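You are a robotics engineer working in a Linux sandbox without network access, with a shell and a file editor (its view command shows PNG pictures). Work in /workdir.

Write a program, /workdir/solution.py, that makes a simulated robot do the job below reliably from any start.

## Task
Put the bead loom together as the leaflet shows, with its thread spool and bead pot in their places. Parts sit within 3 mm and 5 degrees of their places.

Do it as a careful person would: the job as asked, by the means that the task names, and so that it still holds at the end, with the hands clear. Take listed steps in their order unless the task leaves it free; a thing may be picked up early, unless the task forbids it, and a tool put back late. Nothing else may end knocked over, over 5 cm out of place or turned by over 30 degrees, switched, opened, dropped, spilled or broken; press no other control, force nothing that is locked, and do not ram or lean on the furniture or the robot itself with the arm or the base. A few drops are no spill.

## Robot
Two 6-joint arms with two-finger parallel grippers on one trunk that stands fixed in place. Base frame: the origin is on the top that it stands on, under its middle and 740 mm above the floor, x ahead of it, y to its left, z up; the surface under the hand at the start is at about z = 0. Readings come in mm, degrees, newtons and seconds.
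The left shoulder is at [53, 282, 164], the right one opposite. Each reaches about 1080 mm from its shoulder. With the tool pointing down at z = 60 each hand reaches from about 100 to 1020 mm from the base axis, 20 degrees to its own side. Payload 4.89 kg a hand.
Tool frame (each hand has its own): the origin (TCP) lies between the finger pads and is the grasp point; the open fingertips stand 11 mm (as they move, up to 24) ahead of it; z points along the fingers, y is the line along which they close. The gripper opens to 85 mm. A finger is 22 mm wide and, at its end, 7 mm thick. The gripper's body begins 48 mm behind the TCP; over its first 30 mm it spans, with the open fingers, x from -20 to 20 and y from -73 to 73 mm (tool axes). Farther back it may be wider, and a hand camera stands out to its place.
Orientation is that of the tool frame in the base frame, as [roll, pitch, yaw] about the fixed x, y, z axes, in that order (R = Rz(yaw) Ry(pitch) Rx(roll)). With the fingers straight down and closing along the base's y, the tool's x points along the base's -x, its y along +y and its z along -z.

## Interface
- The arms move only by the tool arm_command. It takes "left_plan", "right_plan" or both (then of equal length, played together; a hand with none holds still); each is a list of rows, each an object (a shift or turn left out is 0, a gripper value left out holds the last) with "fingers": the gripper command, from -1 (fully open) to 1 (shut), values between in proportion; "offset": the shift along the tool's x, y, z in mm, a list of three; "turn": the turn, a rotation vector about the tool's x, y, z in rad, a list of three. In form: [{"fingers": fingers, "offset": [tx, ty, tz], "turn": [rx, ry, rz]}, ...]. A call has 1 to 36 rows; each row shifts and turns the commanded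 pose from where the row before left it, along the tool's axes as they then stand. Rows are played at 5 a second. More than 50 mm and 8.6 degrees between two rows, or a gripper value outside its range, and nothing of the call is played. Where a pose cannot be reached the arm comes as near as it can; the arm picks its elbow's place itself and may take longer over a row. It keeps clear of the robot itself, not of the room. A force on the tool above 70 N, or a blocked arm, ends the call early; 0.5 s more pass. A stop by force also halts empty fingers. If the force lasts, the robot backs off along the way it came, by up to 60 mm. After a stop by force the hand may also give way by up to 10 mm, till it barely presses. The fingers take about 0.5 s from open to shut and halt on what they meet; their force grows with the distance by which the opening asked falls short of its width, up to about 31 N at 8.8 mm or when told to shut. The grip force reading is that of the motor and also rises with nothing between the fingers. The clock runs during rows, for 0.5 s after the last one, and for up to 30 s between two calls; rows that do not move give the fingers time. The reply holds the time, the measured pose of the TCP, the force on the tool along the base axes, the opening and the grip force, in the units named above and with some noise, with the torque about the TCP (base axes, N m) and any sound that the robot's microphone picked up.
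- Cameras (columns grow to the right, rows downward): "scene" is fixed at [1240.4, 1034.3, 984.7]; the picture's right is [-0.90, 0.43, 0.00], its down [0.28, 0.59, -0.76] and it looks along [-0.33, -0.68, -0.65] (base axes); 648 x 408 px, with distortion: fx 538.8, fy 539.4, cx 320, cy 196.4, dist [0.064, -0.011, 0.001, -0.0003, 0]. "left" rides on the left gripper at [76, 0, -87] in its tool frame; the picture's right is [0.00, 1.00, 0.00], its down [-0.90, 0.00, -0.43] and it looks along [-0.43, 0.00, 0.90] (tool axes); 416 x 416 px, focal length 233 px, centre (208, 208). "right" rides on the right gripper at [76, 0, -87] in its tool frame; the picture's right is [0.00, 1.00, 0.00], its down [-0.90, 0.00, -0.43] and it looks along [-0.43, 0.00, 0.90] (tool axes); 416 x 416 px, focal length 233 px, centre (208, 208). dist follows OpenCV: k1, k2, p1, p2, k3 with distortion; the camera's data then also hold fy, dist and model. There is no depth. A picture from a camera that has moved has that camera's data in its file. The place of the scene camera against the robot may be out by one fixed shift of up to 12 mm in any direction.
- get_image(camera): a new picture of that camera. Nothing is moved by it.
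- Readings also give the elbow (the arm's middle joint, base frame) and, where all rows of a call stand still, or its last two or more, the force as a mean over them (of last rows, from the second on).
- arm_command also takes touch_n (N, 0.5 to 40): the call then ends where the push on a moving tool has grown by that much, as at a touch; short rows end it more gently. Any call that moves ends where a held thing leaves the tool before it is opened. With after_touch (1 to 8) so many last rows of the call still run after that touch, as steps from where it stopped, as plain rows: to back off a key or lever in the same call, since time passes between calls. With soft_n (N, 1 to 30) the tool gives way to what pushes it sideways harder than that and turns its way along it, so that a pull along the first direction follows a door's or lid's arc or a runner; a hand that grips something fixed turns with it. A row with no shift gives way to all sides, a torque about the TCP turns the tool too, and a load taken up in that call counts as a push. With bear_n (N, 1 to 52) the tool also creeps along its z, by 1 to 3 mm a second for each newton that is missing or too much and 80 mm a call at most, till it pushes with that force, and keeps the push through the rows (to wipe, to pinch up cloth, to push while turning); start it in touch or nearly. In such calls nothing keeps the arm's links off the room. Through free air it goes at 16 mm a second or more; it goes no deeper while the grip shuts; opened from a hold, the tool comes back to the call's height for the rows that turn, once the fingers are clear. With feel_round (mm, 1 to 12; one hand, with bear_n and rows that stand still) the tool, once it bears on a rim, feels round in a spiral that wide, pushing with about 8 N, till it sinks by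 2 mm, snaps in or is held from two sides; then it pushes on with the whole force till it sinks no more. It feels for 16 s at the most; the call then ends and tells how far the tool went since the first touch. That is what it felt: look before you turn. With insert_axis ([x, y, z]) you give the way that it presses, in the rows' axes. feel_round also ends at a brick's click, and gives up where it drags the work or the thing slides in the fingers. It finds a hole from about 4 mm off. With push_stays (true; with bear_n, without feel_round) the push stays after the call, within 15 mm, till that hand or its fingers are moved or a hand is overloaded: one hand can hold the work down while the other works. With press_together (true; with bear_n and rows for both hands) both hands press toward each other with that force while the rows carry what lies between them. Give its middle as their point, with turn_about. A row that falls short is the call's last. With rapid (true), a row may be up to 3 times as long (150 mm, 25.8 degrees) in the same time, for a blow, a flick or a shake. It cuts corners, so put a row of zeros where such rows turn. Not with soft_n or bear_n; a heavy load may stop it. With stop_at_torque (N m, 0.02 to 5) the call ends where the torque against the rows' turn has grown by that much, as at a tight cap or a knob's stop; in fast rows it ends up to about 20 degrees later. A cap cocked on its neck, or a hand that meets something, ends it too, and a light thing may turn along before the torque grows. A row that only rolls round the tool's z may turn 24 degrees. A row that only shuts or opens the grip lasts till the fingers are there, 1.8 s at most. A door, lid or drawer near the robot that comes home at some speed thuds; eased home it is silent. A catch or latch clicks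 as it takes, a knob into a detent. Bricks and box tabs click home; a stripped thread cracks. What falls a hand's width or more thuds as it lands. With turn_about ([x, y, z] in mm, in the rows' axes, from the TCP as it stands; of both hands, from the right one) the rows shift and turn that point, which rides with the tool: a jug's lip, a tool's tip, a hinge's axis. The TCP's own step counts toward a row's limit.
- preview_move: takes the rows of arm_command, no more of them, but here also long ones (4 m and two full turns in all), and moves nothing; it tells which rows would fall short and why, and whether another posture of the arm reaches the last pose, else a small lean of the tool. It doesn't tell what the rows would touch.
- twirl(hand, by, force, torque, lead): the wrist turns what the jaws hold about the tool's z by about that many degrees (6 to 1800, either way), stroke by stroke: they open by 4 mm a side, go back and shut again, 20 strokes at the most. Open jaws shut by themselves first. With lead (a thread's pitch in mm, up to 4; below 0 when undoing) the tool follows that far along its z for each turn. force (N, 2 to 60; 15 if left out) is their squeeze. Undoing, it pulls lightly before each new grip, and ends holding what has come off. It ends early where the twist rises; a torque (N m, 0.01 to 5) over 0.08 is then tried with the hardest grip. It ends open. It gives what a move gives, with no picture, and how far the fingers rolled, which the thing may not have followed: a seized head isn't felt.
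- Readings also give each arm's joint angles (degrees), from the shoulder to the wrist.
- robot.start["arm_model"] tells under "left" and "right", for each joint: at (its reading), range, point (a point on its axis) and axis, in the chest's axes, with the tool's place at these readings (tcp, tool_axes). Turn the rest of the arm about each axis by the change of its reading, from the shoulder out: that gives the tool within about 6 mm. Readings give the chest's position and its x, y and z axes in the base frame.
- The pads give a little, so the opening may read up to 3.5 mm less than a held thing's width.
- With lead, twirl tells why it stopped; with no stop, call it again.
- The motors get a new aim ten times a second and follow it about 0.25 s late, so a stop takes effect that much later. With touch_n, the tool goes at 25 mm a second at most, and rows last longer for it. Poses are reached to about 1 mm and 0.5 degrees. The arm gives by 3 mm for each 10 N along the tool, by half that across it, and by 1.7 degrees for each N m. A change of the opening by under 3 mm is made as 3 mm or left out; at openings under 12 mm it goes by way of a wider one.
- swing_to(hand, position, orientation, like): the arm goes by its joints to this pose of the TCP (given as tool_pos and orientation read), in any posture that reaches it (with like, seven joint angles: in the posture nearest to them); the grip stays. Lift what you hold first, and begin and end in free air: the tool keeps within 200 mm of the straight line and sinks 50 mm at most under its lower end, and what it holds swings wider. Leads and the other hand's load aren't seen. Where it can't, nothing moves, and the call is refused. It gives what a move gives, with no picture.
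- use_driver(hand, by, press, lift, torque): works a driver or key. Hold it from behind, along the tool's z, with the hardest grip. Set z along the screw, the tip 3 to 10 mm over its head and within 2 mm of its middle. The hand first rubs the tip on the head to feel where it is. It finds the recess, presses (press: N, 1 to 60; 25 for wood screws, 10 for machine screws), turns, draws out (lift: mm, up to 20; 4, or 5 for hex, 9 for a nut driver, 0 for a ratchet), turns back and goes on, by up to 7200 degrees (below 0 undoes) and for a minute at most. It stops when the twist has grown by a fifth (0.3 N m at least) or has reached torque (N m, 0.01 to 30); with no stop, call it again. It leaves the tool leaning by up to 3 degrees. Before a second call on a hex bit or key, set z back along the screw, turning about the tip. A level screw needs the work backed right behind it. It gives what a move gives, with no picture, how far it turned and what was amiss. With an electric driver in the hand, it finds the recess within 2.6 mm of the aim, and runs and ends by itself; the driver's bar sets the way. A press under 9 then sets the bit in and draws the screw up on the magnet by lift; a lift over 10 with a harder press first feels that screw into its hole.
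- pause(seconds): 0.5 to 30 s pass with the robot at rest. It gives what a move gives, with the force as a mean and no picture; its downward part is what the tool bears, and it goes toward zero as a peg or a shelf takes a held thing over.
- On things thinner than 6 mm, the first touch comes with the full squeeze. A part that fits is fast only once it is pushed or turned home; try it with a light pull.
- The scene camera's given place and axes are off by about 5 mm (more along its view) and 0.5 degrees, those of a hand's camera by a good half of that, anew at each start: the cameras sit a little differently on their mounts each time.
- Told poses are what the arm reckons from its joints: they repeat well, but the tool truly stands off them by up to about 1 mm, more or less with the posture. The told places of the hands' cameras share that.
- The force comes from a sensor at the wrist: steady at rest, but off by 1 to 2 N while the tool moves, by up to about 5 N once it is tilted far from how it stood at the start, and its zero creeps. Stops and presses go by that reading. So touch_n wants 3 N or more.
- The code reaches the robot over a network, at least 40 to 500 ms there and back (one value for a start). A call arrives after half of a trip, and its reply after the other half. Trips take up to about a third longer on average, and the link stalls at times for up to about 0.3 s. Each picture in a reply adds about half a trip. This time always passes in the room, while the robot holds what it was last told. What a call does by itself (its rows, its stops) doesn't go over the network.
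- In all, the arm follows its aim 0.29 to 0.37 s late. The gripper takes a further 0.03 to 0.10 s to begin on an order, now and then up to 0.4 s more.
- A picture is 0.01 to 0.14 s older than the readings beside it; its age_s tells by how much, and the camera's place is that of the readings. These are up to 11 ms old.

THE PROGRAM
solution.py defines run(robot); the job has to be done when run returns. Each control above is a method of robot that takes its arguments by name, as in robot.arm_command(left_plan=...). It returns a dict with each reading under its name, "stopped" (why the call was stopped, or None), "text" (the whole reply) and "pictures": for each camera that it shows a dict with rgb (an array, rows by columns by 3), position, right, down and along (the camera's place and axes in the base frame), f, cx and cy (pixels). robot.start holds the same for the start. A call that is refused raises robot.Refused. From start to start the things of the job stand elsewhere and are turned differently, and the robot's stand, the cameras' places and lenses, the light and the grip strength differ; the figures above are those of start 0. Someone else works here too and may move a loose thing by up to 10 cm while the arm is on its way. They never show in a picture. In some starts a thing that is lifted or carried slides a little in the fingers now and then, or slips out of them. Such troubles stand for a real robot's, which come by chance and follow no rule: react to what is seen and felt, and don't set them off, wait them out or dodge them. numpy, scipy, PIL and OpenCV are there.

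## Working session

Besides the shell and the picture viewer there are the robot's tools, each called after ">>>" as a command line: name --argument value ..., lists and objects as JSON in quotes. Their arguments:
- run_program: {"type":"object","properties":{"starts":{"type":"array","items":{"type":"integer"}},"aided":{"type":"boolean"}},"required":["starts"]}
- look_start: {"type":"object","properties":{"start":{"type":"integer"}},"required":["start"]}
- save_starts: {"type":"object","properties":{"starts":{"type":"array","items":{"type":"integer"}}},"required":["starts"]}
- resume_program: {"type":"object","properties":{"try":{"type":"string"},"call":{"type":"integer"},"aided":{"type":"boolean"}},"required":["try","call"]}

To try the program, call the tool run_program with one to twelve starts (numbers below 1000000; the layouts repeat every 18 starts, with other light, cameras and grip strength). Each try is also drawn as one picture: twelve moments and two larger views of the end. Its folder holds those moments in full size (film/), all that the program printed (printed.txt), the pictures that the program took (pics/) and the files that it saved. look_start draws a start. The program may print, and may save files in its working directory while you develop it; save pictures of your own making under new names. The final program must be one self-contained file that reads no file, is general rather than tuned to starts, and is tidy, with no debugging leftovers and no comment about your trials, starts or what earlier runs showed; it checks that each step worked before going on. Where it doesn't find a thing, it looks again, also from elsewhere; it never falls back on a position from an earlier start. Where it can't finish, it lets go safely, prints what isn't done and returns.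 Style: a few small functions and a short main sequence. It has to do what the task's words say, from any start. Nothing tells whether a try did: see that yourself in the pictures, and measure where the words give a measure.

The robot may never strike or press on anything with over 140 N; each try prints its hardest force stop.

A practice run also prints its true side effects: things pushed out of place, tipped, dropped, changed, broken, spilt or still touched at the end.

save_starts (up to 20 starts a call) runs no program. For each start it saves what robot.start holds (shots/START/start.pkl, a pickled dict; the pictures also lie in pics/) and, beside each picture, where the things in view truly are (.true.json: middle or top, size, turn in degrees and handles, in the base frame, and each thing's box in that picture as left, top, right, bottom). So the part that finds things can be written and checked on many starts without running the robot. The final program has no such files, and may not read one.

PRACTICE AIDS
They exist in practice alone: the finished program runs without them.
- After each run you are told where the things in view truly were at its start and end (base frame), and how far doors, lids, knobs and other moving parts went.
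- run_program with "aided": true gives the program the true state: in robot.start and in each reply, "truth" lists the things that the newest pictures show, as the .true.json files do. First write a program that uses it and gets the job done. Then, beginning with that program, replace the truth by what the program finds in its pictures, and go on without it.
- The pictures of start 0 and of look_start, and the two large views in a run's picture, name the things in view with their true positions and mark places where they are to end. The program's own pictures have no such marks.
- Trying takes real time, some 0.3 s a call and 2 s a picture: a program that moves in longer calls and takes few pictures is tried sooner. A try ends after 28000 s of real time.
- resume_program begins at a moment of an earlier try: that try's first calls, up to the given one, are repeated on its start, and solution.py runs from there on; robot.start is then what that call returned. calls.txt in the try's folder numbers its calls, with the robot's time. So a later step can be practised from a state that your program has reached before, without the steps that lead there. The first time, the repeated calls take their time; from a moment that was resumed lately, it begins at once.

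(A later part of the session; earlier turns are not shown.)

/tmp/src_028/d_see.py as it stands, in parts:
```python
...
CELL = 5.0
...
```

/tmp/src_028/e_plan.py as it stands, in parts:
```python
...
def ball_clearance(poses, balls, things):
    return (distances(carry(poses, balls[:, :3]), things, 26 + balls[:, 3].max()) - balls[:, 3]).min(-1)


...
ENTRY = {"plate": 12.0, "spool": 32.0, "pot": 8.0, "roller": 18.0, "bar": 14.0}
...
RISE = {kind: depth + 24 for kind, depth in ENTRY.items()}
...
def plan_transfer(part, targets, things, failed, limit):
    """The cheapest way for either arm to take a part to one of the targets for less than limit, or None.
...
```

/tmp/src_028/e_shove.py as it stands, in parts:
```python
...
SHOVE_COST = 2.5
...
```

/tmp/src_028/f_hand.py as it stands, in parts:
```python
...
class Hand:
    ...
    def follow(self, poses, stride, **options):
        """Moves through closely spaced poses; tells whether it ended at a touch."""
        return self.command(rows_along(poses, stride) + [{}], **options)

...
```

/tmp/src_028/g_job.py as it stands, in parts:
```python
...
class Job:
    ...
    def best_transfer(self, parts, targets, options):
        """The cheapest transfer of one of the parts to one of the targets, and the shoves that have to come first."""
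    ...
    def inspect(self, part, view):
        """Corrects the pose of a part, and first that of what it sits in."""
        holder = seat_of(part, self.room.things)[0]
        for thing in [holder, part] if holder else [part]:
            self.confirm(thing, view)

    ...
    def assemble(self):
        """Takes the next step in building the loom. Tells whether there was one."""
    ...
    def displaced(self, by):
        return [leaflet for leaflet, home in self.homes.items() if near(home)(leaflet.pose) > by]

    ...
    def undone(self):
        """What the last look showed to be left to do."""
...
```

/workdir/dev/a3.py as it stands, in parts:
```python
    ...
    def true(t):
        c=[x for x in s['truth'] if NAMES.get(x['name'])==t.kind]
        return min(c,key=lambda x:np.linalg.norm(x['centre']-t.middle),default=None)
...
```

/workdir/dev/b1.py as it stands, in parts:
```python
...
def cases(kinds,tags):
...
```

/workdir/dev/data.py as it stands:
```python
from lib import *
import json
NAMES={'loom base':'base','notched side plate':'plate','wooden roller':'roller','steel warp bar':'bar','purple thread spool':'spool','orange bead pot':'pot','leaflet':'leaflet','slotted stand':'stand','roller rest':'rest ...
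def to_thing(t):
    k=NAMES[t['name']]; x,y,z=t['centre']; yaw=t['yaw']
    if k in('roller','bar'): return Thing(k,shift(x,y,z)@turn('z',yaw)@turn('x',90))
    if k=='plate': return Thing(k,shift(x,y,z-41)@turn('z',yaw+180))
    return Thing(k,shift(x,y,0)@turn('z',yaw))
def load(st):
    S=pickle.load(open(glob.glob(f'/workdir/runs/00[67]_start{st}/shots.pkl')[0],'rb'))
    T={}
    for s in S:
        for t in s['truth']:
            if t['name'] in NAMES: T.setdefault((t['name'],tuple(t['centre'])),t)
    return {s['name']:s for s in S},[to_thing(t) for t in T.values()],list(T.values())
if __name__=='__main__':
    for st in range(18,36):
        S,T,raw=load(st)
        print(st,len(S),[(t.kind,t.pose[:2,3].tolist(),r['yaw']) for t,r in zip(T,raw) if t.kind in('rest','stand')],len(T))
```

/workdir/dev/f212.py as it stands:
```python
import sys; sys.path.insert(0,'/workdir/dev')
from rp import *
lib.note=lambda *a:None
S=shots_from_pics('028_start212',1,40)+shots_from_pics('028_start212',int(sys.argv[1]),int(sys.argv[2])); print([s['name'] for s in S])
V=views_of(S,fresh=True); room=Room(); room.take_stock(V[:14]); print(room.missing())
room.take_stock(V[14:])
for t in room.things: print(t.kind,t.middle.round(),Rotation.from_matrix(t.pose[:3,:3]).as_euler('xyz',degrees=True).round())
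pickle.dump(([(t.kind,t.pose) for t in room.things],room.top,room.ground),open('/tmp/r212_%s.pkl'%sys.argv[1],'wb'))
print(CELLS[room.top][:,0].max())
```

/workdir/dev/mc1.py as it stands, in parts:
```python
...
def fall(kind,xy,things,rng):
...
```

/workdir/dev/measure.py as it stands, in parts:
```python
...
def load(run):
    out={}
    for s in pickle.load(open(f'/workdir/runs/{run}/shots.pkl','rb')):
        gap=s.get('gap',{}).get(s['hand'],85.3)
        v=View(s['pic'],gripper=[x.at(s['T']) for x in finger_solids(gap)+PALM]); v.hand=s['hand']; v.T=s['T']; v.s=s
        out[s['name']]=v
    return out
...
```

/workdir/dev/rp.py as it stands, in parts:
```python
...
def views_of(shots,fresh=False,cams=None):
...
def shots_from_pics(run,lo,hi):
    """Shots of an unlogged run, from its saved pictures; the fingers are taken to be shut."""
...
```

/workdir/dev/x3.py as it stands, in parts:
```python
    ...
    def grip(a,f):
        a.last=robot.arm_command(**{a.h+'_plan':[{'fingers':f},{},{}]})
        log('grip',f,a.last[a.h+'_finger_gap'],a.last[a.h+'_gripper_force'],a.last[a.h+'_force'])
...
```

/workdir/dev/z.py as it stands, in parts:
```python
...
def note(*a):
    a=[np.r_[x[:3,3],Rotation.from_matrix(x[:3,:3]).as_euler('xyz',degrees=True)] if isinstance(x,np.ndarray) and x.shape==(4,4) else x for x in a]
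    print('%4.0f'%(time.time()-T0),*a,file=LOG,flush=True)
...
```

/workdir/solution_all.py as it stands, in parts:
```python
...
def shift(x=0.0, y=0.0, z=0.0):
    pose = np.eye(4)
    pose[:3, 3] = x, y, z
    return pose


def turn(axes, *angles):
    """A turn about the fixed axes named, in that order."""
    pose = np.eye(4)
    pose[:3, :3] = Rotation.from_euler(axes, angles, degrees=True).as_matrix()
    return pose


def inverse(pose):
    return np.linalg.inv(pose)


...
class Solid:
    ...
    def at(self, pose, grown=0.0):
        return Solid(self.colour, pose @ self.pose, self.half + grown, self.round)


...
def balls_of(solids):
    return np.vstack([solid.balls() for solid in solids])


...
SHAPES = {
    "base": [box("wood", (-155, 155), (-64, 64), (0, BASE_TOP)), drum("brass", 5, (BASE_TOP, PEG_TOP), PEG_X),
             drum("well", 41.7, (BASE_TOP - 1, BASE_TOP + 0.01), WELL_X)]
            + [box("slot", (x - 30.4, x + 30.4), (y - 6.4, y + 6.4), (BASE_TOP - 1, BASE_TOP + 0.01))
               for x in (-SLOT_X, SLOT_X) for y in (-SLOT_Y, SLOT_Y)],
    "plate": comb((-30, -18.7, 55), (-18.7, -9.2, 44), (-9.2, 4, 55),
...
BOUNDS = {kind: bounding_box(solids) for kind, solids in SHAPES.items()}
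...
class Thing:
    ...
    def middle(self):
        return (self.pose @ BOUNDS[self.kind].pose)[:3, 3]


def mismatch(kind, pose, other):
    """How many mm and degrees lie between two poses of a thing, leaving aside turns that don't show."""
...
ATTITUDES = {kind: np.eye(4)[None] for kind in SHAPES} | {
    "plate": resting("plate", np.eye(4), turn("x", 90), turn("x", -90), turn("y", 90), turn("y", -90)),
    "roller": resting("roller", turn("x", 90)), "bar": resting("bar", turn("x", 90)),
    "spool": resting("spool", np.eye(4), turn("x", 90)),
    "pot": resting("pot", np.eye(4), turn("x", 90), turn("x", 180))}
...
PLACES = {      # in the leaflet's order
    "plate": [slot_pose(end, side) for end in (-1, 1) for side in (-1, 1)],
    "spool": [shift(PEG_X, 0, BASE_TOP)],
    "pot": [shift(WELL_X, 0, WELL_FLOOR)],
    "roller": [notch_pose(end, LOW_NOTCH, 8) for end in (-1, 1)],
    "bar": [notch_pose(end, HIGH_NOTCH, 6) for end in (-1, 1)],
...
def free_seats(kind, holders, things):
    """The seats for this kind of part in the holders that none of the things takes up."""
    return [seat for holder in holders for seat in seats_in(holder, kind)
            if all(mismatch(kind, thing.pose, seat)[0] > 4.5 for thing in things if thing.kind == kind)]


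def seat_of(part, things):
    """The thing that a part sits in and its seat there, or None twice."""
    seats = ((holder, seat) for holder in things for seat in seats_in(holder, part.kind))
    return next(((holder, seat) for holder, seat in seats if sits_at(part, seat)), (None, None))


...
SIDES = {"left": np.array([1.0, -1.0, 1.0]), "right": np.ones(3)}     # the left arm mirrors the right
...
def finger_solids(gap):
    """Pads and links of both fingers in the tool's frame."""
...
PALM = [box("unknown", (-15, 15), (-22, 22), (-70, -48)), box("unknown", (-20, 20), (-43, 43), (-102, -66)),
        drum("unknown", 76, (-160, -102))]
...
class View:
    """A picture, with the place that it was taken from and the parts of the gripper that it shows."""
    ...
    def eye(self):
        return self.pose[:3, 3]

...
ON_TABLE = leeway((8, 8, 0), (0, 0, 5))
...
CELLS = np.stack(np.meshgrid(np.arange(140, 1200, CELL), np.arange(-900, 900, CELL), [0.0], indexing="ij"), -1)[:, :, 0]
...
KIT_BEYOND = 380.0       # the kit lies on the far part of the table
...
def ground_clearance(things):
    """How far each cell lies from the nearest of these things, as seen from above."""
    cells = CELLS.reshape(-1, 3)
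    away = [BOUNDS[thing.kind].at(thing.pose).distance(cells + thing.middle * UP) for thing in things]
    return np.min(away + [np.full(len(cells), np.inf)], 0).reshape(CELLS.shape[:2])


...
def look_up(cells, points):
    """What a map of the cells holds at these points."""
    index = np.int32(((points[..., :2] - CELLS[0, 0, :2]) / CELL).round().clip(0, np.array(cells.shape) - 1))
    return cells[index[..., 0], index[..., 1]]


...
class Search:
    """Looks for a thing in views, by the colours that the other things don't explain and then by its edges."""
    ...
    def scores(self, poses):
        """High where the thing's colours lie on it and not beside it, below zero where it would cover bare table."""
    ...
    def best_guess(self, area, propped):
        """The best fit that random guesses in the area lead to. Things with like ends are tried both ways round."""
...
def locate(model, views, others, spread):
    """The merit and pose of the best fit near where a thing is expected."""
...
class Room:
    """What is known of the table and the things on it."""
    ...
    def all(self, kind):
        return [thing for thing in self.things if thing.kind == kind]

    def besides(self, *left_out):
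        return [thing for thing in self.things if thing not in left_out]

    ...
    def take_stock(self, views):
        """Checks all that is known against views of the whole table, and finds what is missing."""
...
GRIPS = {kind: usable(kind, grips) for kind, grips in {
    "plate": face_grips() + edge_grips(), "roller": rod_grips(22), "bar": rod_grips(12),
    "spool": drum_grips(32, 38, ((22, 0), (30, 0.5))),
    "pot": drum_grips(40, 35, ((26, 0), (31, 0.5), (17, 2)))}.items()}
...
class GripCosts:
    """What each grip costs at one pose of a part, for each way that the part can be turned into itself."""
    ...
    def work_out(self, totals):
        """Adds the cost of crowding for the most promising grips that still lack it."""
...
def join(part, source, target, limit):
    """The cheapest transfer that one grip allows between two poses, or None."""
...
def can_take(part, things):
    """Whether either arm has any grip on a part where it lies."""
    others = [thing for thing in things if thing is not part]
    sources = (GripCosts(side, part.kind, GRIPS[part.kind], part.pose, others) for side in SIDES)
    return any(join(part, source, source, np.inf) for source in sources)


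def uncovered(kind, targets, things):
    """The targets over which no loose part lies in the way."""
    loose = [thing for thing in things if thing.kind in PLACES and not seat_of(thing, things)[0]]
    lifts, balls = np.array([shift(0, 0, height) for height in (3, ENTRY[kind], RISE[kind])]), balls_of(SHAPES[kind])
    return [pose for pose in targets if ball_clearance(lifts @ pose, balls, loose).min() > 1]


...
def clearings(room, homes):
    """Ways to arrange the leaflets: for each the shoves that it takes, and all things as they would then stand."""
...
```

View /tmp/s212.png

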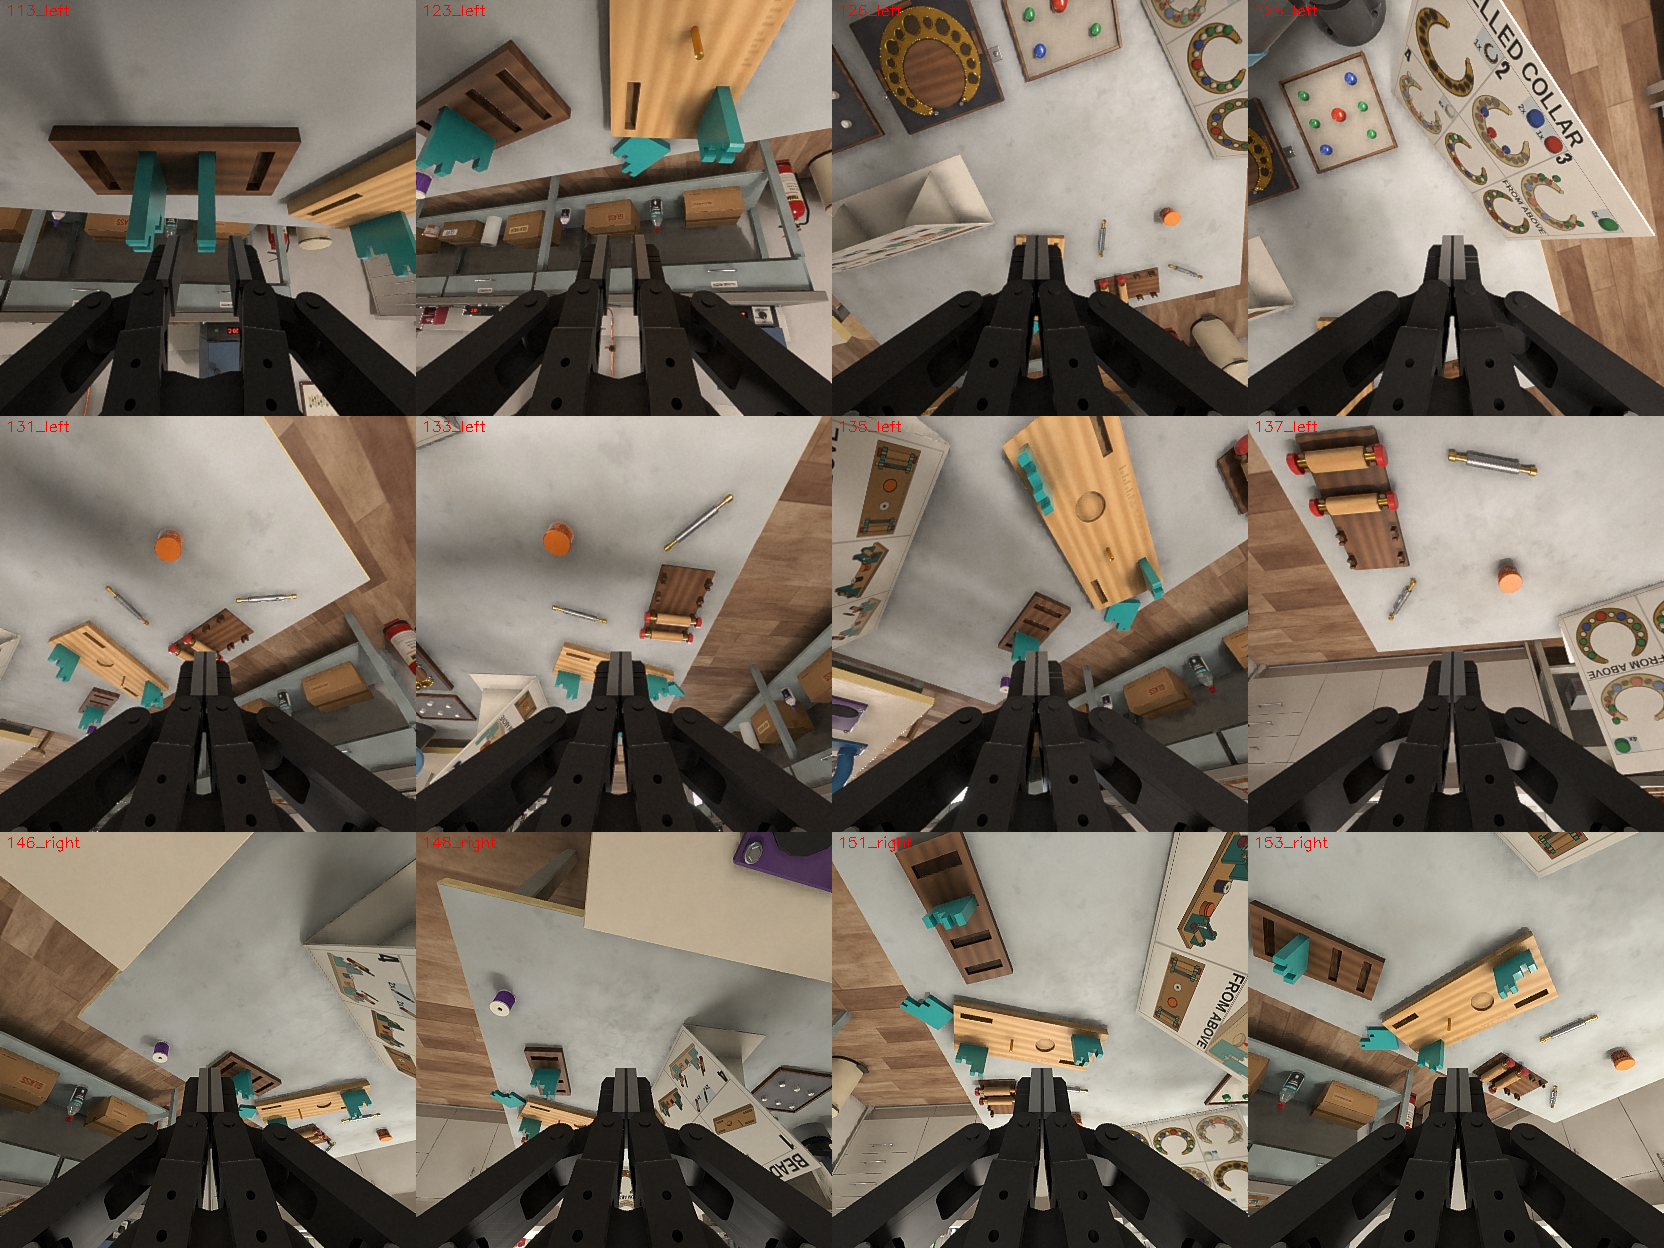

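```bash
cd /workdir && export OMP_NUM_THREADS=1 && python3 dev/f212.py 112 156 >/dev/null; cat > dev/g212.py <<'EOF'
import sys; sys.path.insert(0,'/workdir/dev')
from rp import *
lib.note=lambda *a:None
T,top,ground=pickle.load(open('/tmp/r212_112.pkl','rb'))
things=[Thing(*t) for t in T]; part=[t for t in things if t.kind=='plate' and t.middle[2]<10][0]
for name,keep in (('alone',lambda t:False),('base only',lambda t:t.kind=='base'),('no leaflets',lambda t:t.kind!='leaflet'),('all',lambda t:True)):
    th=[t for t in things if keep(t) and t is not part]
    for side in SIDES:
        s=GripCosts(side,'plate',GRIPS['plate'],part.pose,th)
        n0=np.isfinite(s.costs).sum()
        while not s.known.all(): s.work_out(s.costs)
        ok=np.flatnonzero(np.isfinite(s.costs[:,0]))
        print(name,side,n0,len(ok),[(round(s.costs[i,0],1),GRIPS['plate'][i].width,int(np.degrees(np.arccos(-s.stations[i,0,0,2,2])))) for i in ok[np.argsort(s.costs[ok,0])][:5]])
EOF
python3 dev/g212.py
```

```text
alone left 56 24 [(np.float64(2.6), 60, 40), (np.float64(2.6), 60, 40), (np.float64(2.6), 60, 40), (np.float64(2.6), 60, 40), (np.float64(2.6), 60, 40)]
alone right 28 16 [(np.float64(2.1), 55, 40), (np.float64(2.1), 55, 40), (np.float64(2.1), 55, 40), (np.float64(2.1), 55, 40), (np.float64(2.1), 55, 40)]
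base only left 56 3 [(np.float64(3.9), 60, 50), (np.float64(5.2), 60, 50), (np.float64(6.3), 60, 50)]
base only right 28 0 []
no leaflets left 56 0 []
no leaflets right 28 0 []
all left 56 0 []
all right 28 0 []
```

```bash
cd /workdir && export OMP_NUM_THREADS=1 && cat > dev/mc4.py <<'EOF'
# more falls, scattered wider, half of them at the target
import sys; sys.path.insert(0,'/workdir/dev')
from mc1 import *
rng=np.random.default_rng(int(sys.argv[1])); cases=[]; off=0
for lay in range(18):
    states,top,ground=pickle.load(open(f'/workdir/dev/mc/s{lay}.pkl','rb'))
    for n,s in enumerate(states):
        things=[Thing(*t) for t in s['things']]; part=things[s['i']]; others=[t for t in things if t is not part]
        for rep in range(3 if part.kind=='plate' else 2):
            for _ in range(50):
                u=np.clip(rng.uniform(-.2,1.3),0,1); xy=((1-u)*s['source']+u*s['target'])[:2,3]+rng.normal(size=2)*45
                if xy[0]>1045: off+=1; continue
                if look_up(ground_clearance([t for t in others if t.kind=='leaflet']),xy)<45: continue
                pose,h=fall(part.kind,xy,others,rng)
                if h<48: cases.append((lay,n,part.kind,pose)); break
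pickle.dump(cases,open('/workdir/dev/mc/cases%s.pkl'%sys.argv[1],'wb')); print(len(cases),off)
EOF
(time python3 dev/mc4.py 2) & (python3 dev/mc4.py 3); wait
```

```text
436 4
436 4
real	2m32.749s
user	2m26.391s
sys	0m5.024s
```

```bash
cd /workdir && export OMP_NUM_THREADS=1 && cat > dev/mc5.py <<'EOF'
# which remedies would give a grip on a fallen part?
import sys; sys.path.insert(0,'/workdir/dev')
from rp import *
lib.note=lambda *a:None
cases=pickle.load(open('/workdir/dev/mc/cases%s.pkl'%sys.argv[1],'rb')); S={l:pickle.load(open(f'/workdir/dev/mc/s{l}.pkl','rb')) for l in range(18)}
for k,(lay,n,kind,pose) in enumerate(cases):
    states,top,ground=S[lay]; s=states[n]; things=[Thing(*t) for t in s['things']]; part=things[s['i']]; part.pose=pose
    things=[t for t in things if t.kind!='leaflet']; base=[t for t in things if t.kind=='base'][0]
    now=can_take(part,things); later=[]
    if kind=='plate':
        seated=[t for t in things if t.kind=='plate' and t is not part and seat_of(t,[base])[0]]
        empty=free_seats('plate',[base],seated); rest=[t for t in things if t.kind!='plate']+seated
        if now and len(empty)>1: later=[can_take(part,rest+[Thing('plate',e) for e in uncovered('plate',[e for e in empty if e is not left],[part])]) for left in empty]
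    if now and all(later): continue
    r=dict(now=now,later=''.join('01'[x] for x in later))
    if not now:
        r['one']=[t.kind for t in things if t.kind in PLACES and t is not part and np.linalg.norm(t.middle-part.middle)<250 and can_take(part,[x for x in things if x is not t])]
        r['bare']=can_take(part,[t for t in things if t.kind not in PLACES]); r['alone']=can_take(part,[])
        r['nobase']=can_take(part,[t for t in things if t is not base and not seat_of(t,[base])[0]])
        r['nostand']=can_take(part,[t for t in things if t.kind not in('stand','rest') and not (seat_of(t,things)[0] or base).kind=='stand'])
    ax=pose[:3,{'plate':1}.get(kind,2)]
    print(k,lay,n,kind,part.middle.round(),'ax %.0f'%np.degrees(np.arccos(abs(ax[2]))),r,flush=True)
EOF
(time python3 dev/mc5.py 2 > /tmp/m5_2.txt) & (python3 dev/mc5.py 3 > /tmp/m5_3.txt); wait; cat /tmp/m5_2.txt /tmp/m5_3.txt | sed "s/'//g; s/False/0/g; s/True/1/g"
```

```text
40 1 6 roller [794. 158.  31.] ax 90 {now: 0, later: , one: [plate, spool], bare: 1, alone: 1, nobase: 1, nostand: 0}
91 3 7 roller [923. -84.  20.] ax 82 {now: 0, later: , one: [plate], bare: 1, alone: 1, nobase: 1, nostand: 0}
98 4 0 plate [ 861. -356.   28.] ax 50 {now: 0, later: , one: [plate, plate], bare: 1, alone: 1, nobase: 0, nostand: 1}
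179 7 3 plate [ 902. -238.   40.] ax 64 {now: 0, later: , one: [plate], bare: 1, alone: 1, nobase: 1, nostand: 1}
310 12 8 bar [730. 124.   6.] ax 90 {now: 0, later: , one: [], bare: 0, alone: 1, nobase: 1, nostand: 0}
325 13 3 plate [ 963. -197.   25.] ax 29 {now: 0, later: , one: [plate], bare: 1, alone: 1, nobase: 1, nostand: 0}
339 13 10 bar [1009. -111.   26.] ax 90 {now: 0, later: , one: [], bare: 0, alone: 1, nobase: 1, nostand: 0}
364 15 0 plate [ 967. -370.   35.] ax 72 {now: 0, later: , one: [plate], bare: 1, alone: 1, nobase: 0, nostand: 1}
371 15 2 plate [1022.   44.    6.] ax 0 {now: 1, later: 00}
414 17 0 plate [ 994. -126.   24.] ax 25 {now: 1, later: 0010}
434 17 9 bar [912.  13.  26.] ax 90 {now: 0, later: , one: [plate, spool, pot], bare: 1, alone: 1, nobase: 1, nostand: 0}
10 0 3 plate [983. 141.  35.] ax 80 {now: 0, later: , one: [roller], bare: 1, alone: 1, nobase: 1, nostand: 0}
22 0 9 bar [ 850. -115.   26.] ax 90 {now: 0, later: , one: [plate, plate], bare: 1, alone: 1, nobase: 1, nostand: 0}
27 1 1 plate [ 806. -117.   28.] ax 55 {now: 0, later: , one: [plate, plate], bare: 1, alone: 1, nobase: 1, nostand: 1}
31 1 2 plate [ 887. -122.   38.] ax 88 {now: 0, later: , one: [plate, plate], bare: 1, alone: 1, nobase: 1, nostand: 1}
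71 2 9 bar [861.  -6.  26.] ax 90 {now: 0, later: , one: [plate, spool, pot], bare: 1, alone: 1, nobase: 1, nostand: 0}
80 3 2 plate [ 995. -298.   34.] ax 89 {now: 0, later: , one: [], bare: 0, alone: 1, nobase: 0, nostand: 1}
109 4 4 spool [970. -74.  16.] ax 90 {now: 0, later: , one: [plate], bare: 1, alone: 1, nobase: 1, nostand: 0}
161 6 6 roller [1034.  -27.   11.] ax 90 {now: 0, later: , one: [], bare: 0, alone: 0, nobase: 0, nostand: 0}
165 6 8 roller [858.   5.  31.] ax 90 {now: 0, later: , one: [plate, plate, pot], bare: 1, alone: 1, nobase: 1, nostand: 0}
168 6 10 bar [778.  24.   6.] ax 90 {now: 0, later: , one: [], bare: 0, alone: 1, nobase: 1, nostand: 0}
201 8 2 plate [ 950. -145.   30.] ax 90 {now: 0, later: , one: [plate], bare: 1, alone: 1, nobase: 0, nostand: 1}
229 9 3 plate [864. -31.  26.] ax 0 {now: 0, later: , one: [plate, plate], bare: 1, alone: 1, nobase: 1, nostand: 0}
248 10 2 plate [ 893. -284.   43.] ax 90 {now: 0, later: , one: [plate], bare: 1, alone: 1, nobase: 1, nostand: 1}
347 14 2 plate [1011.   57.   37.] ax 56 {now: 0, later: , one: [plate], bare: 1, alone: 1, nobase: 1, nostand: 0}
400 16 4 spool [977. -90.  16.] ax 90 {now: 0, later: , one: [plate], bare: 1, alone: 1, nobase: 1, nostand: 0}
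421 17 3 plate [1021.   26.   18.] ax 15 {now: 0, later: , one: [], bare: 0, alone: 1, nobase: 1, nostand: 0}
real	4m15.717s
user	4m12.059s
sys	0m1.555s
```

```bash
cd /workdir && export OMP_NUM_THREADS=1 && cat > dev/h212.py <<'EOF'
import sys; sys.path.insert(0,'/workdir/dev')
from rp import *
lib.note=lambda *a:None
T,top,ground=pickle.load(open('/tmp/r212_112.pkl','rb'))
things=[Thing(*t) for t in T]; part=[t for t in things if t.kind=='plate' and t.middle[2]<10][0]; true=part.pose
others=[t for t in things if t is not part]
S0=shots_from_pics('028_start212',1,40); V0=views_of(S0,fresh=True); room=Room(); room.take_stock(V0); cams={s['hand']:v.camera for s,v in zip(S0,V0)}
for lo,hi in ((112,146),(122,156),(168,201)):
    S=shots_from_pics('028_start212',lo,hi)
    V=[View(s['pic'],cams[s['hand']],[x.at(s['T'],1) for x in finger_solids(s['gap'])+PALM]) for s in S]
    oth=[t for t in others if t.kind!='leaflet' or lo<160]
    print(lo,'locate',locate(Thing('plate',true),V,oth,ON_TABLE)[0])
    for name,area,votes in (('eroded',4,4),('top',0,0),('wide',0,-8)):
        A=lambda n:(ndimage.binary_erosion(top,iterations=n) if n>0 else ndimage.binary_dilation(top,iterations=-n) if n else top)&(CELLS[...,0]>KIT_BEYOND)
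        out=[]
        for seed in range(4):
            s=Search(Thing('plate',np.eye(4)),V,oth,A(votes)); s.chance=np.random.default_rng(seed)
            m,p=s.best_guess(A(area),False); out.append((round(float(m),2),p is not None and int(max(mismatch('plate',p,true)))))
        print('  ',name,'score at true %.2f'%s.scores(true[None])[0],out,flush=True)
EOF
python3 dev/h212.py
```

```text
112 locate 0.7726266357001318
   eroded score at true 0.14 [(0.55, 179), (0.55, 179), (0.56, 179), (0.56, 179)]
   top score at true 0.25 [(0.76, 2), (0.76, 1), (0.76, 2), (0.61, 179)]
   wide score at true 0.29 [(0.78, 2), (0.77, 2), (0.77, 2), (0.76, 1)]
122 locate 1.0819588253990335
   eroded score at true 0.26 [(0.75, 179), (1.0, 0), (0.99, 0), (0.76, 179)]
   top score at true 0.41 [(1.06, 0), (1.06, 0), (1.05, 0), (1.06, 0)]
   wide score at true 0.44 [(1.08, 0), (1.09, 0), (1.08, 0), (1.08, 0)]
168 locate 1.082585735688992
   eroded score at true 0.28 [(0.75, 178), (0.74, 179), (1.0, 0), (0.58, 179)]
   top score at true 0.39 [(1.06, 0), (1.06, 0), (1.07, 0), (1.07, 0)]
   wide score at true 0.45 [(1.08, 0), (1.08, 0), (1.09, 0), (1.08, 0)]
```

```bash
cd /workdir && grep -n "binary_erosion(top" -B3 -A8 src/d_*.py; grep -n "def uncovered" -A25 src/e_plan.py; grep -n "def best_transfer" -A175 src/g_job.py
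```

```text
src/d_see.py-469-
src/d_see.py-470-def find(model, views, others, top, best=(0, None)):
src/d_see.py-471-    """The merit and pose of the best fit anywhere on the kit's part of the table, given the best one so far."""
src/d_see.py:472:    kind, area = model.kind, ndimage.binary_erosion(top, iterations=4) & (CELLS[..., 0] > KIT_BEYOND)
src/d_see.py-473-    search = Search(model, views, others, top if kind == "leaflet" else area)
src/d_see.py-474-    seats = [seat for seat in search.seats if search.scores(seat[None]) > 0.1]
src/d_see.py-475-    best = better_of(kind, best, search.best_fit(seats, in_seat(kind)))
src/d_see.py-476-    for propped in (False, True) if kind in PLACES else (False,):
src/d_see.py-477-        if best[0] < CERTAIN:
src/d_see.py-478-            best = better_of(kind, best, search.best_guess(area, propped))
src/d_see.py-479-    note("  find", model.kind, round(best[0], 2), best[1])
src/d_see.py-480-    return best
241:def uncovered(kind, targets, things):
242-    """The targets over which no loose part lies in the way."""
243-    loose = [thing for thing in things if thing.kind in PLACES and not seat_of(thing, things)[0]]
244-    lifts, balls = np.array([shift(0, 0, height) for height in (3, ENTRY[kind], RISE[kind])]), balls_of(SHAPES[kind])
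245-    return [pose for pose in targets if ball_clearance(lifts @ pose, balls, loose).min() > 1]
246-
247-
248-def plan_transfer(part, targets, things, failed, limit):
249-    """The cheapest way for either arm to take a part to one of the targets for less than limit, or None.
250-
251-    Ways that are like the failed ones cost more.
252-    """
253-    others = [thing for thing in things if thing is not part]
254-    best, targets = None, uncovered(part.kind, targets, others)
255-    for side in SIDES:
256-        source = GripCosts(side, part.kind, GRIPS[part.kind], part.pose, others, failed)
257-        for pose in targets if source.costs.min() < limit else ():
258-            target = GripCosts(side, part.kind, GRIPS[part.kind], pose, others, failed)
259-            best = join(part, source, target, best.cost if best else limit) or best
260-    return best
261-
262-
263-def plan_set_down(side, part, grip, targets, things):
264-    """The pose at one of the targets in which a held part is set down most easily and nearest by, or None."""
265-    best, limit = None, np.inf
266-    for target in targets:
64:    def best_transfer(self, parts, targets, options):
65-        """The cheapest transfer of one of the parts to one of the targets, and the shoves that have to come first."""
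66-        best, limit = (None, []), 30.0
67-        for (shoves, things), part in product(options, parts):
68-            transfer = plan_transfer(part, targets, things, self.failed, limit - SHOVE_COST * len(shoves))
69-            if transfer:
70-                best, limit = (transfer, shoves), transfer.cost + SHOVE_COST * len(shoves)
71-        return best
72-
73-    def stopovers(self, part, attitudes):
74-        """Poses in which a part could be set down on the table, at random."""
75-        room = self.room
76-        free = room.top if room.ground is None else room.top & room.ground
77-        clearance = np.minimum(ground_clearance(room.besides(part)), ndimage.distance_transform_edt(free) * CELL)
78-        spots = CELLS[(clearance > BOUNDS[part.kind].half.max() + 25) & (np.abs(CELLS[..., 0] - 780) < 130)]
79-        for spot in self.chance.permutation(spots)[:60]:
80-            yield shift(*spot) @ turn("z", self.chance.uniform(0, 360)) @ self.chance.choice(attitudes)
81-
82-    def detours(self, part, seats, options, stops):
83-        """Transfers that set a part down where other grips get it to a seat, with so many stops in all.
84-
85-        Each comes with the shoves before it, and costs as much as the whole way.
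86-        """
87-        ways_in = [option for option in options if can_take(part, option[1])]
88-        for pose in self.stopovers(part, ATTITUDES[part.kind]):
89-            there, shoves = self.best_transfer([part], [pose], ways_in)
90-            if not there:
91-                continue
92-            later = Thing(part.kind, pose)
93-            then = [(shoves, [later if thing is part else thing for thing in things]) for shoves, things in options]
94-            if stops > 1:
95-                onward = next(self.detours(later, seats, then, stops - 1), [None])[0]
96-            else:
97-                onward = self.best_transfer([later], seats, then)[0]
98-            if onward:
99-                yield replace(there, cost=there.cost + SHOVE_COST * len(shoves) + onward.cost), shoves
100-
101-    def inspect(self, part, view):
102-        """Corrects the pose of a part, and first that of what it sits in."""
103-        holder = seat_of(part, self.room.things)[0]
104-        for thing in [holder, part] if holder else [part]:
105-            self.confirm(thing, view)
106-
107-    def take(self, hand, transfer):
108-        """Takes hold of a part, if it lies as planned. Tells whether it did."""
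109-        part, grip = transfer.part, transfer.grip
110-        planned, symmetry = part.pose, inverse(part.pose) @ transfer.source
111-        hand.set_gap(grip.opening)
112-        hand.travel(transfer.source @ grip.tool @ shift(0, 0, -BACK_OFF), self.room.things)
113-        self.inspect(part, hand.view())
114-        audit("before grip", self.room, part)
115-        if max(mismatch(part.kind, part.pose, planned)) > 7 or seat_of(part, self.room.all("base"))[0]:
116-            return False
117-        part.pose = part.pose @ symmetry
118-        hand.grasp(part, grip)
119-        return True
120-
121-    def aim(self, hand, holder):
122-        """Looks at how the held part lies in the fingers, and at the thing that it is to go into."""
123-        part, view = hand.held, hand.view()
124-        part.pose = hand.pose @ inverse(hand.grip.tool)
125-        merit, pose = locate_held(part, hand.pose, view, self.room.besides(part))
126-        if merit > FOUND:
127-            part.pose = pose
128-        hand.hold = inverse(hand.pose) @ part.pose
129-        if holder:
130-            self.confirm(holder, view)
131-        audit("aiming", self.room, part, *[holder] * bool(holder))
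132-
133-    def is_down(self, hand, height):
134-        """Whether the held part is seated with the hand this far above its place, as it may slide in the fingers."""
135-        if height > MOST_SLIP[hand.held.kind]:
136-            return False
137-        if height < LOWEST_RIM:
138-            return True
139-        part, view, others = hand.held, hand.view(), self.room.besides(hand.held)
140-        seated, *above = (locate_held(Thing(part.kind, moved(part.pose, -slid * UP)), hand.pose, view, others)[0]
141-                          for slid in (height, max(height - ENTRY[part.kind], 0), 0))
142-        note("  is_down", round(seated, 2), above)
143-        return seated > max(above)
144-
145-    def line_up(self, hand, target, holder):
146-        """Brings the held part close over a target, aiming anew on the way down. Gives the target as last seen."""
147-        kind = hand.held.kind
148-        frame = holder or Thing(kind, target)
149-        place = inverse(frame.pose) @ target
150-        hand.travel(hand.tool_over(target, RISE[kind]), self.room.things)
151-        for height in (RISE[kind], ENTRY[kind] + 5):
152-            hand.slide(hand.tool_over(frame.pose @ place, height), 5, touch_n=4)
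153-            self.aim(hand, holder)
154-        target = frame.pose @ place
155-        hand.slide(hand.tool_over(target, hand.height_over(target)), 3)
156-        return target
157-
158-    def put_down(self, hand, target):
159-        """Lowers the held part onto a target by touch, feeling for the seat if it is one, and lets go of it there."""
160-        part, entry = hand.held, ENTRY[hand.held.kind]
161-        holder = seat_of(Thing(part.kind, target), self.room.things)[0]
162-        target = self.line_up(hand, target, holder)
163-        hand.slide(hand.tool_over(target, -8), 2, touch_n=4)
164-        note("first touch", round(hand.height_over(target), 1))
165-        askew = part.kind == "plate" and hand.height_over(target) > entry + 2.5      # it could wedge in its slot
166-        if holder and hand.height_over(target) > 3 and not askew:      # a harder press would turn it in the fingers
167-            hand.command([{}, {}], bear_n=3, feel_round=4, insert_axis=(-hand.pose[2, :3]).tolist())
168-        height = hand.height_over(target)
169-        note("height", round(height, 1))
170-        if holder and not self.is_down(hand, height):
171-            hand.slide(moved(hand.pose, entry * UP), 5)
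172-            raise Setback(f"the {part.kind} does not go in")
173-        self.room.in_doubt |= height > 3
174-        part.pose = target
175-        hand.release(hand.grip.opening, BACK_OFF)
176-
177-    def set_aside(self, hand, source):
178-        """Stands the held part on the table, where it comes straight and can be taken afresh; else at its source."""
179-        part = hand.held
180-        hand.slide(moved(hand.pose, 25 * UP), 5)
181-        spots = self.stopovers(part, ATTITUDES[part.kind][:1])
182-        spot = plan_set_down(hand.side, part, hand.grip, spots, self.room.things)
183-        note("==== ASIDE", spot)
184-        self.put_down(hand, source if spot is None else spot)
185-
186-    def transfer(self, transfer):
187-        """Moves a part to its target and checks it there; a part that does not get there is set aside."""
188-        hand, part = self.use(transfer.side), transfer.part
189-        if not self.take(hand, transfer):
190-            return
191-        source = part.pose
192-        try:
193-            hand.slide(moved(hand.pose, RISE[part.kind] * UP), 6)
194-            self.put_down(hand, transfer.target)
195-        except Setback:
196-            if hand.held:
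197-                self.set_aside(hand, source)
198-            else:
199-                part.pose = source
200-            raise
201-        self.inspect(part, hand.view())
202-        audit("released", self.room, part)
203-
204-    def shove(self, shove):
205-        """Pinches a leaflet by its top edge and slides it along its way."""
206-        hand, leaflet, grip = self.use(shove.side), shove.leaflet, shove.grip
207-        hand.set_gap(grip.opening)
208-        hand.travel(leaflet.pose @ grip.tool @ shift(0, 0, -PINCH_BACK_OFF), self.room.things)
209-        self.homes.setdefault(leaflet, leaflet.pose)
210-        audit("before pinch", self.room, leaflet, shot=hand)
211-        hand.grasp(leaflet, grip)
212-        way = moved(shove.way, SKIM * UP) @ grip.tool
213-        hand.slide(moved(hand.pose, SKIM * UP), 4)
214-        if hand.follow(np.vstack([[hand.pose], way[3:]]), 20, touch_n=8):
215-            raise Setback("the leaflet met something on its way")
216-        self.room.in_doubt |= hand.side_load > 4
217-        hand.slide(moved(way[-1], -(SKIM + 4) * UP), 3, touch_n=5)
218-        if near(shove.way[-1])(grounded(leaflet.pose)) > 25:
219-            raise Setback("the leaflet did not get to its place")
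220-        leaflet.pose = shove.way[-1]
221-        hand.release(grip.opening, PINCH_BACK_OFF)
222-        audit("shoved", self.room, leaflet, shot=hand)
223-
224-    def assemble(self):
225-        """Takes the next step in building the loom. Tells whether there was one."""
226-        parts, seats = self.room.open_work()
227-        if not parts:
228-            return False
229-        options = clearings(self.room, self.homes)
230-        transfer, shoves = self.best_transfer(parts, seats, options)
231-        for stops in (1, 2):
232-            if not transfer:
233-                detours = [each for part in parts for each in islice(self.detours(part, seats, options, stops), 5)]
234-                transfer, shoves = min(detours, key=lambda detour: detour[0].cost, default=(None, []))
235-        note("==== PLAN", parts[0].kind, transfer and (transfer.side, round(transfer.cost, 1), transfer.source[:3, 3], transfer.target[:3, 3], (transfer.source @ transfer.grip.tool)[:3, 2], (transfer.target @ transfer.grip.tool)[:3, 2]), [(s.side, s.way[-1][:2, 3]) for s in shoves])
236-        if shoves:
237-            self.shove(shoves[0])
238-        elif transfer:
239-            try:
```

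```bash
cd /workdir && python3 - <<'EOF'
import re
def sub(f,a,b):
    s=open(f).read(); assert s.count(a)==1,(f,a,s.count(a)); open(f,'w').write(s.replace(a,b))
sub('src/d_see.py','''    kind, area = model.kind, ndimage.binary_erosion(top, iterations=4) & (CELLS[..., 0] > KIT_BEYOND)
    search = Search(model, views, others, top if kind == "leaflet" else area)
''','''    kind, area = model.kind, ndimage.binary_erosion(top, iterations=4) & (CELLS[..., 0] > KIT_BEYOND)
    if kind == "plate":      # it may hang over the table's rim, which only the others resemble in colour
        area = ndimage.binary_dilation(area, iterations=8)
    search = Search(model, views, others, top if kind == "leaflet" else area)
''')
sub('src/e_plan.py','''def uncovered(kind, targets, things):
    """The targets over which no loose part lies in the way."""
    loose = [thing for thing in things if thing.kind in PLACES and not seat_of(thing, things)[0]]
    lifts, balls = np.array([shift(0, 0, height) for height in (3, ENTRY[kind], RISE[kind])]), balls_of(SHAPES[kind])
    return [pose for pose in targets if ball_clearance(lifts @ pose, balls, loose).min() > 1]
''','''def headroom(kind, pose, things):
    """The room that these things leave for lowering a part to a pose, or for lifting it from there."""
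    lifts = np.array([shift(0, 0, height) for height in (3, ENTRY[kind], RISE[kind])])
    return ball_clearance(lifts @ pose, balls_of(SHAPES[kind]), things).min()


def neighbours(part, things):
    """The parts round a part that no other holds down, nearest first."""
    others = [thing for thing in things if thing.kind in PLACES and thing is not part]
    away = {other: np.linalg.norm(other.middle - part.middle) for other in others}
    return [other for other in sorted(others, key=away.get)
            if away[other] < 200 and headroom(other.kind, other.pose, set(others) - {other}) > -1]
''')
sub('src/e_plan.py','''    best, targets = None, uncovered(part.kind, targets, others)
''','''    loose = [other for other in others if other.kind in PLACES and not seat_of(other, others)[0]]
    best, targets = None, [pose for pose in targets if headroom(part.kind, pose, loose) > 1]
''')
s=open('src/g_job.py').read()
a=s.index('    def best_transfer('); b=s.index('    def inspect(')
s=s[:a]+s[b:]
open('src/g_job.py','w').write(s)
open('src/e_tactics.py','w').write('''# ---------------------------------------------------------------- choosing the next move

@dataclass
class Move:
    """A transfer, the shoves that have to come before it, and what it costs with all that must follow."""
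    transfer: Transfer
    shoves: list
    cost: float


def cheapest(moves):
    return min(moves, key=lambda move: move.cost, default=None)


def after(move, options):
    """The part as a move would leave it, and the same clearings with it there."""
    part = move.transfer.part
    later = Thing(part.kind, move.transfer.target)
    return later, [(shoves, [later if thing is part else thing for thing in things]) for shoves, things in options]


class Planner:
    """Chooses moves. The options that it weighs are clearings of the leaflets."""

    def __init__(self, room):
        self.room, self.chance = room, np.random.default_rng(0)
        self.failed = []           # transfers that did not work out
        self.hemmed_in = None      # a part for which a neighbour has to make way

    def direct(self, parts, targets, options):
        """The cheapest move of one of the parts to one of the targets, or None."""
        best = None
        for (shoves, things), part in product(options, parts):
            extra = SHOVE_COST * len(shoves)
            transfer = plan_transfer(part, targets, things, self.failed, (best.cost if best else 30) - extra)
            if transfer:
                best = Move(transfer, shoves, transfer.cost + extra)
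        return best

    def stopovers(self, part, upright):
        """Poses in which a part could be set down on the table, at random."""
        room, attitudes = self.room, ATTITUDES[part.kind][:1 if upright else None]
        free = room.top if room.ground is None else room.top & room.ground
        clearance = np.minimum(ground_clearance(room.besides(part)), ndimage.distance_transform_edt(free) * CELL)
        spots = CELLS[(clearance > BOUNDS[part.kind].half.max() + 25) & (np.abs(CELLS[..., 0] - 780) < 130)]
        for spot in self.chance.permutation(spots)[:60]:
            yield shift(*spot) @ turn("z", self.chance.uniform(0, 360)) @ self.chance.choice(attitudes)

    def ways_out(self, part, options, upright=False):
        """Moves that set a part down on the open table."""
        ways_in = [option for option in options if can_take(part, option[1])]
        return filter(None, (self.direct([part], [pose], ways_in) for pose in self.stopovers(part, upright)))

    def detours(self, part, seats, options, stops):
        """Moves that set a part down where other grips get it to a seat, with so many stops in all."""
        for move in self.ways_out(part, options):
            later, then = after(move, options)
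            if stops > 1:
                onward = next(self.detours(later, seats, then, stops - 1), None)
            else:
                onward = self.direct([later], seats, then)
            if onward:
                yield replace(move, cost=move.cost + onward.cost)

    def making_way(self, part, options):
        """Moves that take away a neighbour which keeps the hands from a part."""
        for other in neighbours(part, self.room.things):
            for move in islice(self.ways_out(other, options, upright=True), 4):
                if any(self.ways_out(part, after(move, options)[1])):
                    yield move

    def choices(self, parts, seats, options):
        """The best move of each sort towards getting one of the parts into a seat, or None; plain sorts first."""
        if self.hemmed_in in self.room.things:
            yield cheapest(islice(self.ways_out(self.hemmed_in, options), 10))
        yield self.direct(parts, seats, options)
        for stops in (1, 2):
            yield cheapest(move for part in parts for move in islice(self.detours(part, seats, options, stops), 5))
        for part in parts:
            if not any(self.ways_out(part, options)):
                self.hemmed_in = part
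                yield cheapest(islice(self.making_way(part, options), 3))


''')
EOF
ls src; grep -n "def assemble" -A28 src/g_job.py; sed -n 1,22p src/g_job.py; tail -4 src/e_shove.py; head -3 src/f_hand.py
```

```text
a_geo.py
b_kit.py
c_arm.py
d_see.py
d_wroom.py
e_plan.py
e_shove.py
e_tactics.py
f_hand.py
g_job.py
187:    def assemble(self):
188-        """Takes the next step in building the loom. Tells whether there was one."""
189-        parts, seats = self.room.open_work()
190-        if not parts:
191-            return False
192-        options = clearings(self.room, self.homes)
193-        transfer, shoves = self.best_transfer(parts, seats, options)
194-        for stops in (1, 2):
195-            if not transfer:
196-                detours = [each for part in parts for each in islice(self.detours(part, seats, options, stops), 5)]
197-                transfer, shoves = min(detours, key=lambda detour: detour[0].cost, default=(None, []))
198-        note("==== PLAN", parts[0].kind, transfer and (transfer.side, round(transfer.cost, 1), transfer.source[:3, 3], transfer.target[:3, 3], (transfer.source @ transfer.grip.tool)[:3, 2], (transfer.target @ transfer.grip.tool)[:3, 2]), [(s.side, s.way[-1][:2, 3]) for s in shoves])
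199-        if shoves:
200-            self.shove(shoves[0])
201-        elif transfer:
202-            try:
203-                self.transfer(transfer)
204-            except Setback as setback:
205-                self.failed += [] if isinstance(setback, Surprise) else [transfer]
206-                raise
207-        return bool(transfer)
208-
209-    def displaced(self, by):
210-        return [leaflet for leaflet, home in self.homes.items() if near(home)(leaflet.pose) > by]
211-
212-    def tidy(self):
213-        """Slides a leaflet back to where it stood, the one moved last if it can. Tells whether there was one."""
214-        shoves = [plan_shove(leaflet, near(self.homes[leaflet]), self.room.things, self.room)
215-                  for leaflet in self.displaced(28)[::-1]]


# ---------------------------------------------------------------- the job

LOOKOUTS = [(450, -260, 450, 0, 0), (480, -520, 430, 0, 15), (720, -560, 310, 35, -20), (820, -560, 310, 100, -20),
            (820, -200, 310, 100, -20), (720, -30, 310, 35, -20), (820, -300, 310, -100, -20)]


class Job:
    def __init__(self, robot):
        self.hands, self.room = {side: Hand(robot, side) for side in SIDES}, Room()
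        self.chance = np.random.default_rng(0)
        self.busy = None        # the hand that is out over the table
        self.homes = {}         # where each leaflet stood before it was first moved
        self.failed = []        # transfers that did not work out
        self.missed = []        # kinds and poses of things that did not show from close by
        self.looks = 0

    def use(self, side):
        """Parks the other hand, so that this one has the table to itself."""
        if self.busy and self.busy.side != side:
            self.park()
        found += [shoved(found[0], left, aside(1), room), shoved(found[0], right, aside(-1), room)]
        found += [shoved(found[1], right, aside(direction), room) for direction in (-1, 1)]
        found += [shoved(found[0], leaflet, near(home), room) for leaflet, home in homes.items()]
    return list({id(clearing): clearing for clearing in found}.values())


# ---------------------------------------------------------------- moving
```

```bash
cd /workdir && python3 - <<'EOF'
def sub(f,a,b):
    s=open(f).read(); assert s.count(a)==1,(f,a,s.count(a)); open(f,'w').write(s.replace(a,b))
s=open('src/e_tactics.py').read(); open('src/e_tactics.py','w').write('\n\n'+s.rstrip()+'\n')
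sub('src/d_see.py','''    kind, area = model.kind, ndimage.binary_erosion(top, iterations=4) & (CELLS[..., 0] > KIT_BEYOND)
    if kind == "plate":      # it may hang over the table's rim, which only the others resemble in colour
        area = ndimage.binary_dilation(area, iterations=8)
''','''    kind = model.kind      # the table's rim looks like wood and brass, but a plate may hang over it
    trim = ndimage.binary_dilation if kind == "plate" else ndimage.binary_erosion
    area = trim(top, iterations=4) & (CELLS[..., 0] > KIT_BEYOND)
''')
g='src/g_job.py'
sub(g,'''        self.chance = np.random.default_rng(0)
''','''        self.planner, self.chance = Planner(self.room), np.random.default_rng(0)
''')
sub(g,'''        self.failed = []        # transfers that did not work out
''','')
s=open(g).read(); a=s.index('        options = clearings(self.room, self.homes)'); b=s.index('    def displaced(')
s=s[:a]+'''        move = next(filter(None, self.planner.choices(parts, seats, clearings(self.room, self.homes))), None)
        note("==== PLAN", parts[0].kind, move and (move.transfer.part.kind, move.transfer.side, round(move.cost, 1), move.transfer.source[:3, 3], move.transfer.target[:3, 3], [tool[:3, 2] for tool in move.transfer.tools], [(s.side, s.way[-1][:2, 3]) for s in move.shoves]), bool(self.planner.hemmed_in))
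        if move and move.shoves:
            self.shove(move.shoves[0])
        elif move:
            try:
                self.transfer(move.transfer)
            except Setback as setback:
                self.planner.failed += [] if isinstance(setback, Surprise) else [move.transfer]
                raise
        return bool(move)

'''+s[b:]
open(g,'w').write(s)
sub(g,'''        spots = self.stopovers(part, ATTITUDES[part.kind][:1])
''','''        spots = self.planner.stopovers(part, upright=True)
''')
sub(g,'''        source = part.pose
        try:
''','''        source = part.pose
        if part is self.planner.hemmed_in:
            self.planner.hemmed_in = None
        try:
''')
sub(g,'''        planned, symmetry = part.pose, inverse(part.pose) @ transfer.source
''','''        planned, symmetry = part.pose, inverse(part.pose) @ transfer.source
        holder = seat_of(part, self.room.things)[0]
''')
sub(g,'''> 7 or seat_of(part, self.room.all("base"))[0]:''','''> 7 or seat_of(part, self.room.things)[0] is not holder:''')
EOF
cat > dev/i212.py <<'EOF'
# plan-only rehearsal from a state
import sys; sys.path.insert(0,'/workdir/dev')
from rp import *
lib.note=lambda *a:None
class R: start={}
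def rehearse(job,until=lambda:False,n=40):
    room=job.room; out=[]
    def transfer(t):
        if t.part is job.planner.hemmed_in: job.planner.hemmed_in=None
        was=seat_of(t.part,room.all('base'))[0]
        t.part.pose=t.target; out.append('-'*bool(was)+'%s%s%.0f'%(t.part.kind[:2],t.side[0].upper(),t.cost)+'*'*(not seat_of(t.part,room.things)[0])+'w'*(t.grip.width>50)+'!'*bool(job.planner.hemmed_in))
    def shove(s): job.homes.setdefault(s.leaflet,s.leaflet.pose); s.leaflet.pose=s.way[-1]; out.append('['+s.side[0]+']')
    job.transfer,job.shove=transfer,shove
    for _ in range(n):
        if until() or not job.assemble(): break
    return out
if __name__=='__main__':
    T,top,ground=pickle.load(open('/tmp/r212_112.pkl','rb'))
    job=Job(R); room=job.room; room.things=[Thing(*t) for t in T]; room.top,room.ground=top,ground; t0=time.time()
    print(*rehearse(job),job.undone(),'%.0fs'%(time.time()-t0))
EOF
export OMP_NUM_THREADS=1; python3 dev/i212.py
```

```text
[l] plR2 ['1 x plate not in place', '1 x spool not in place', '1 x pot not in place', '2 x roller not in place', '2 x bar not in place', '1 x leaflet not in place'] 12s
```

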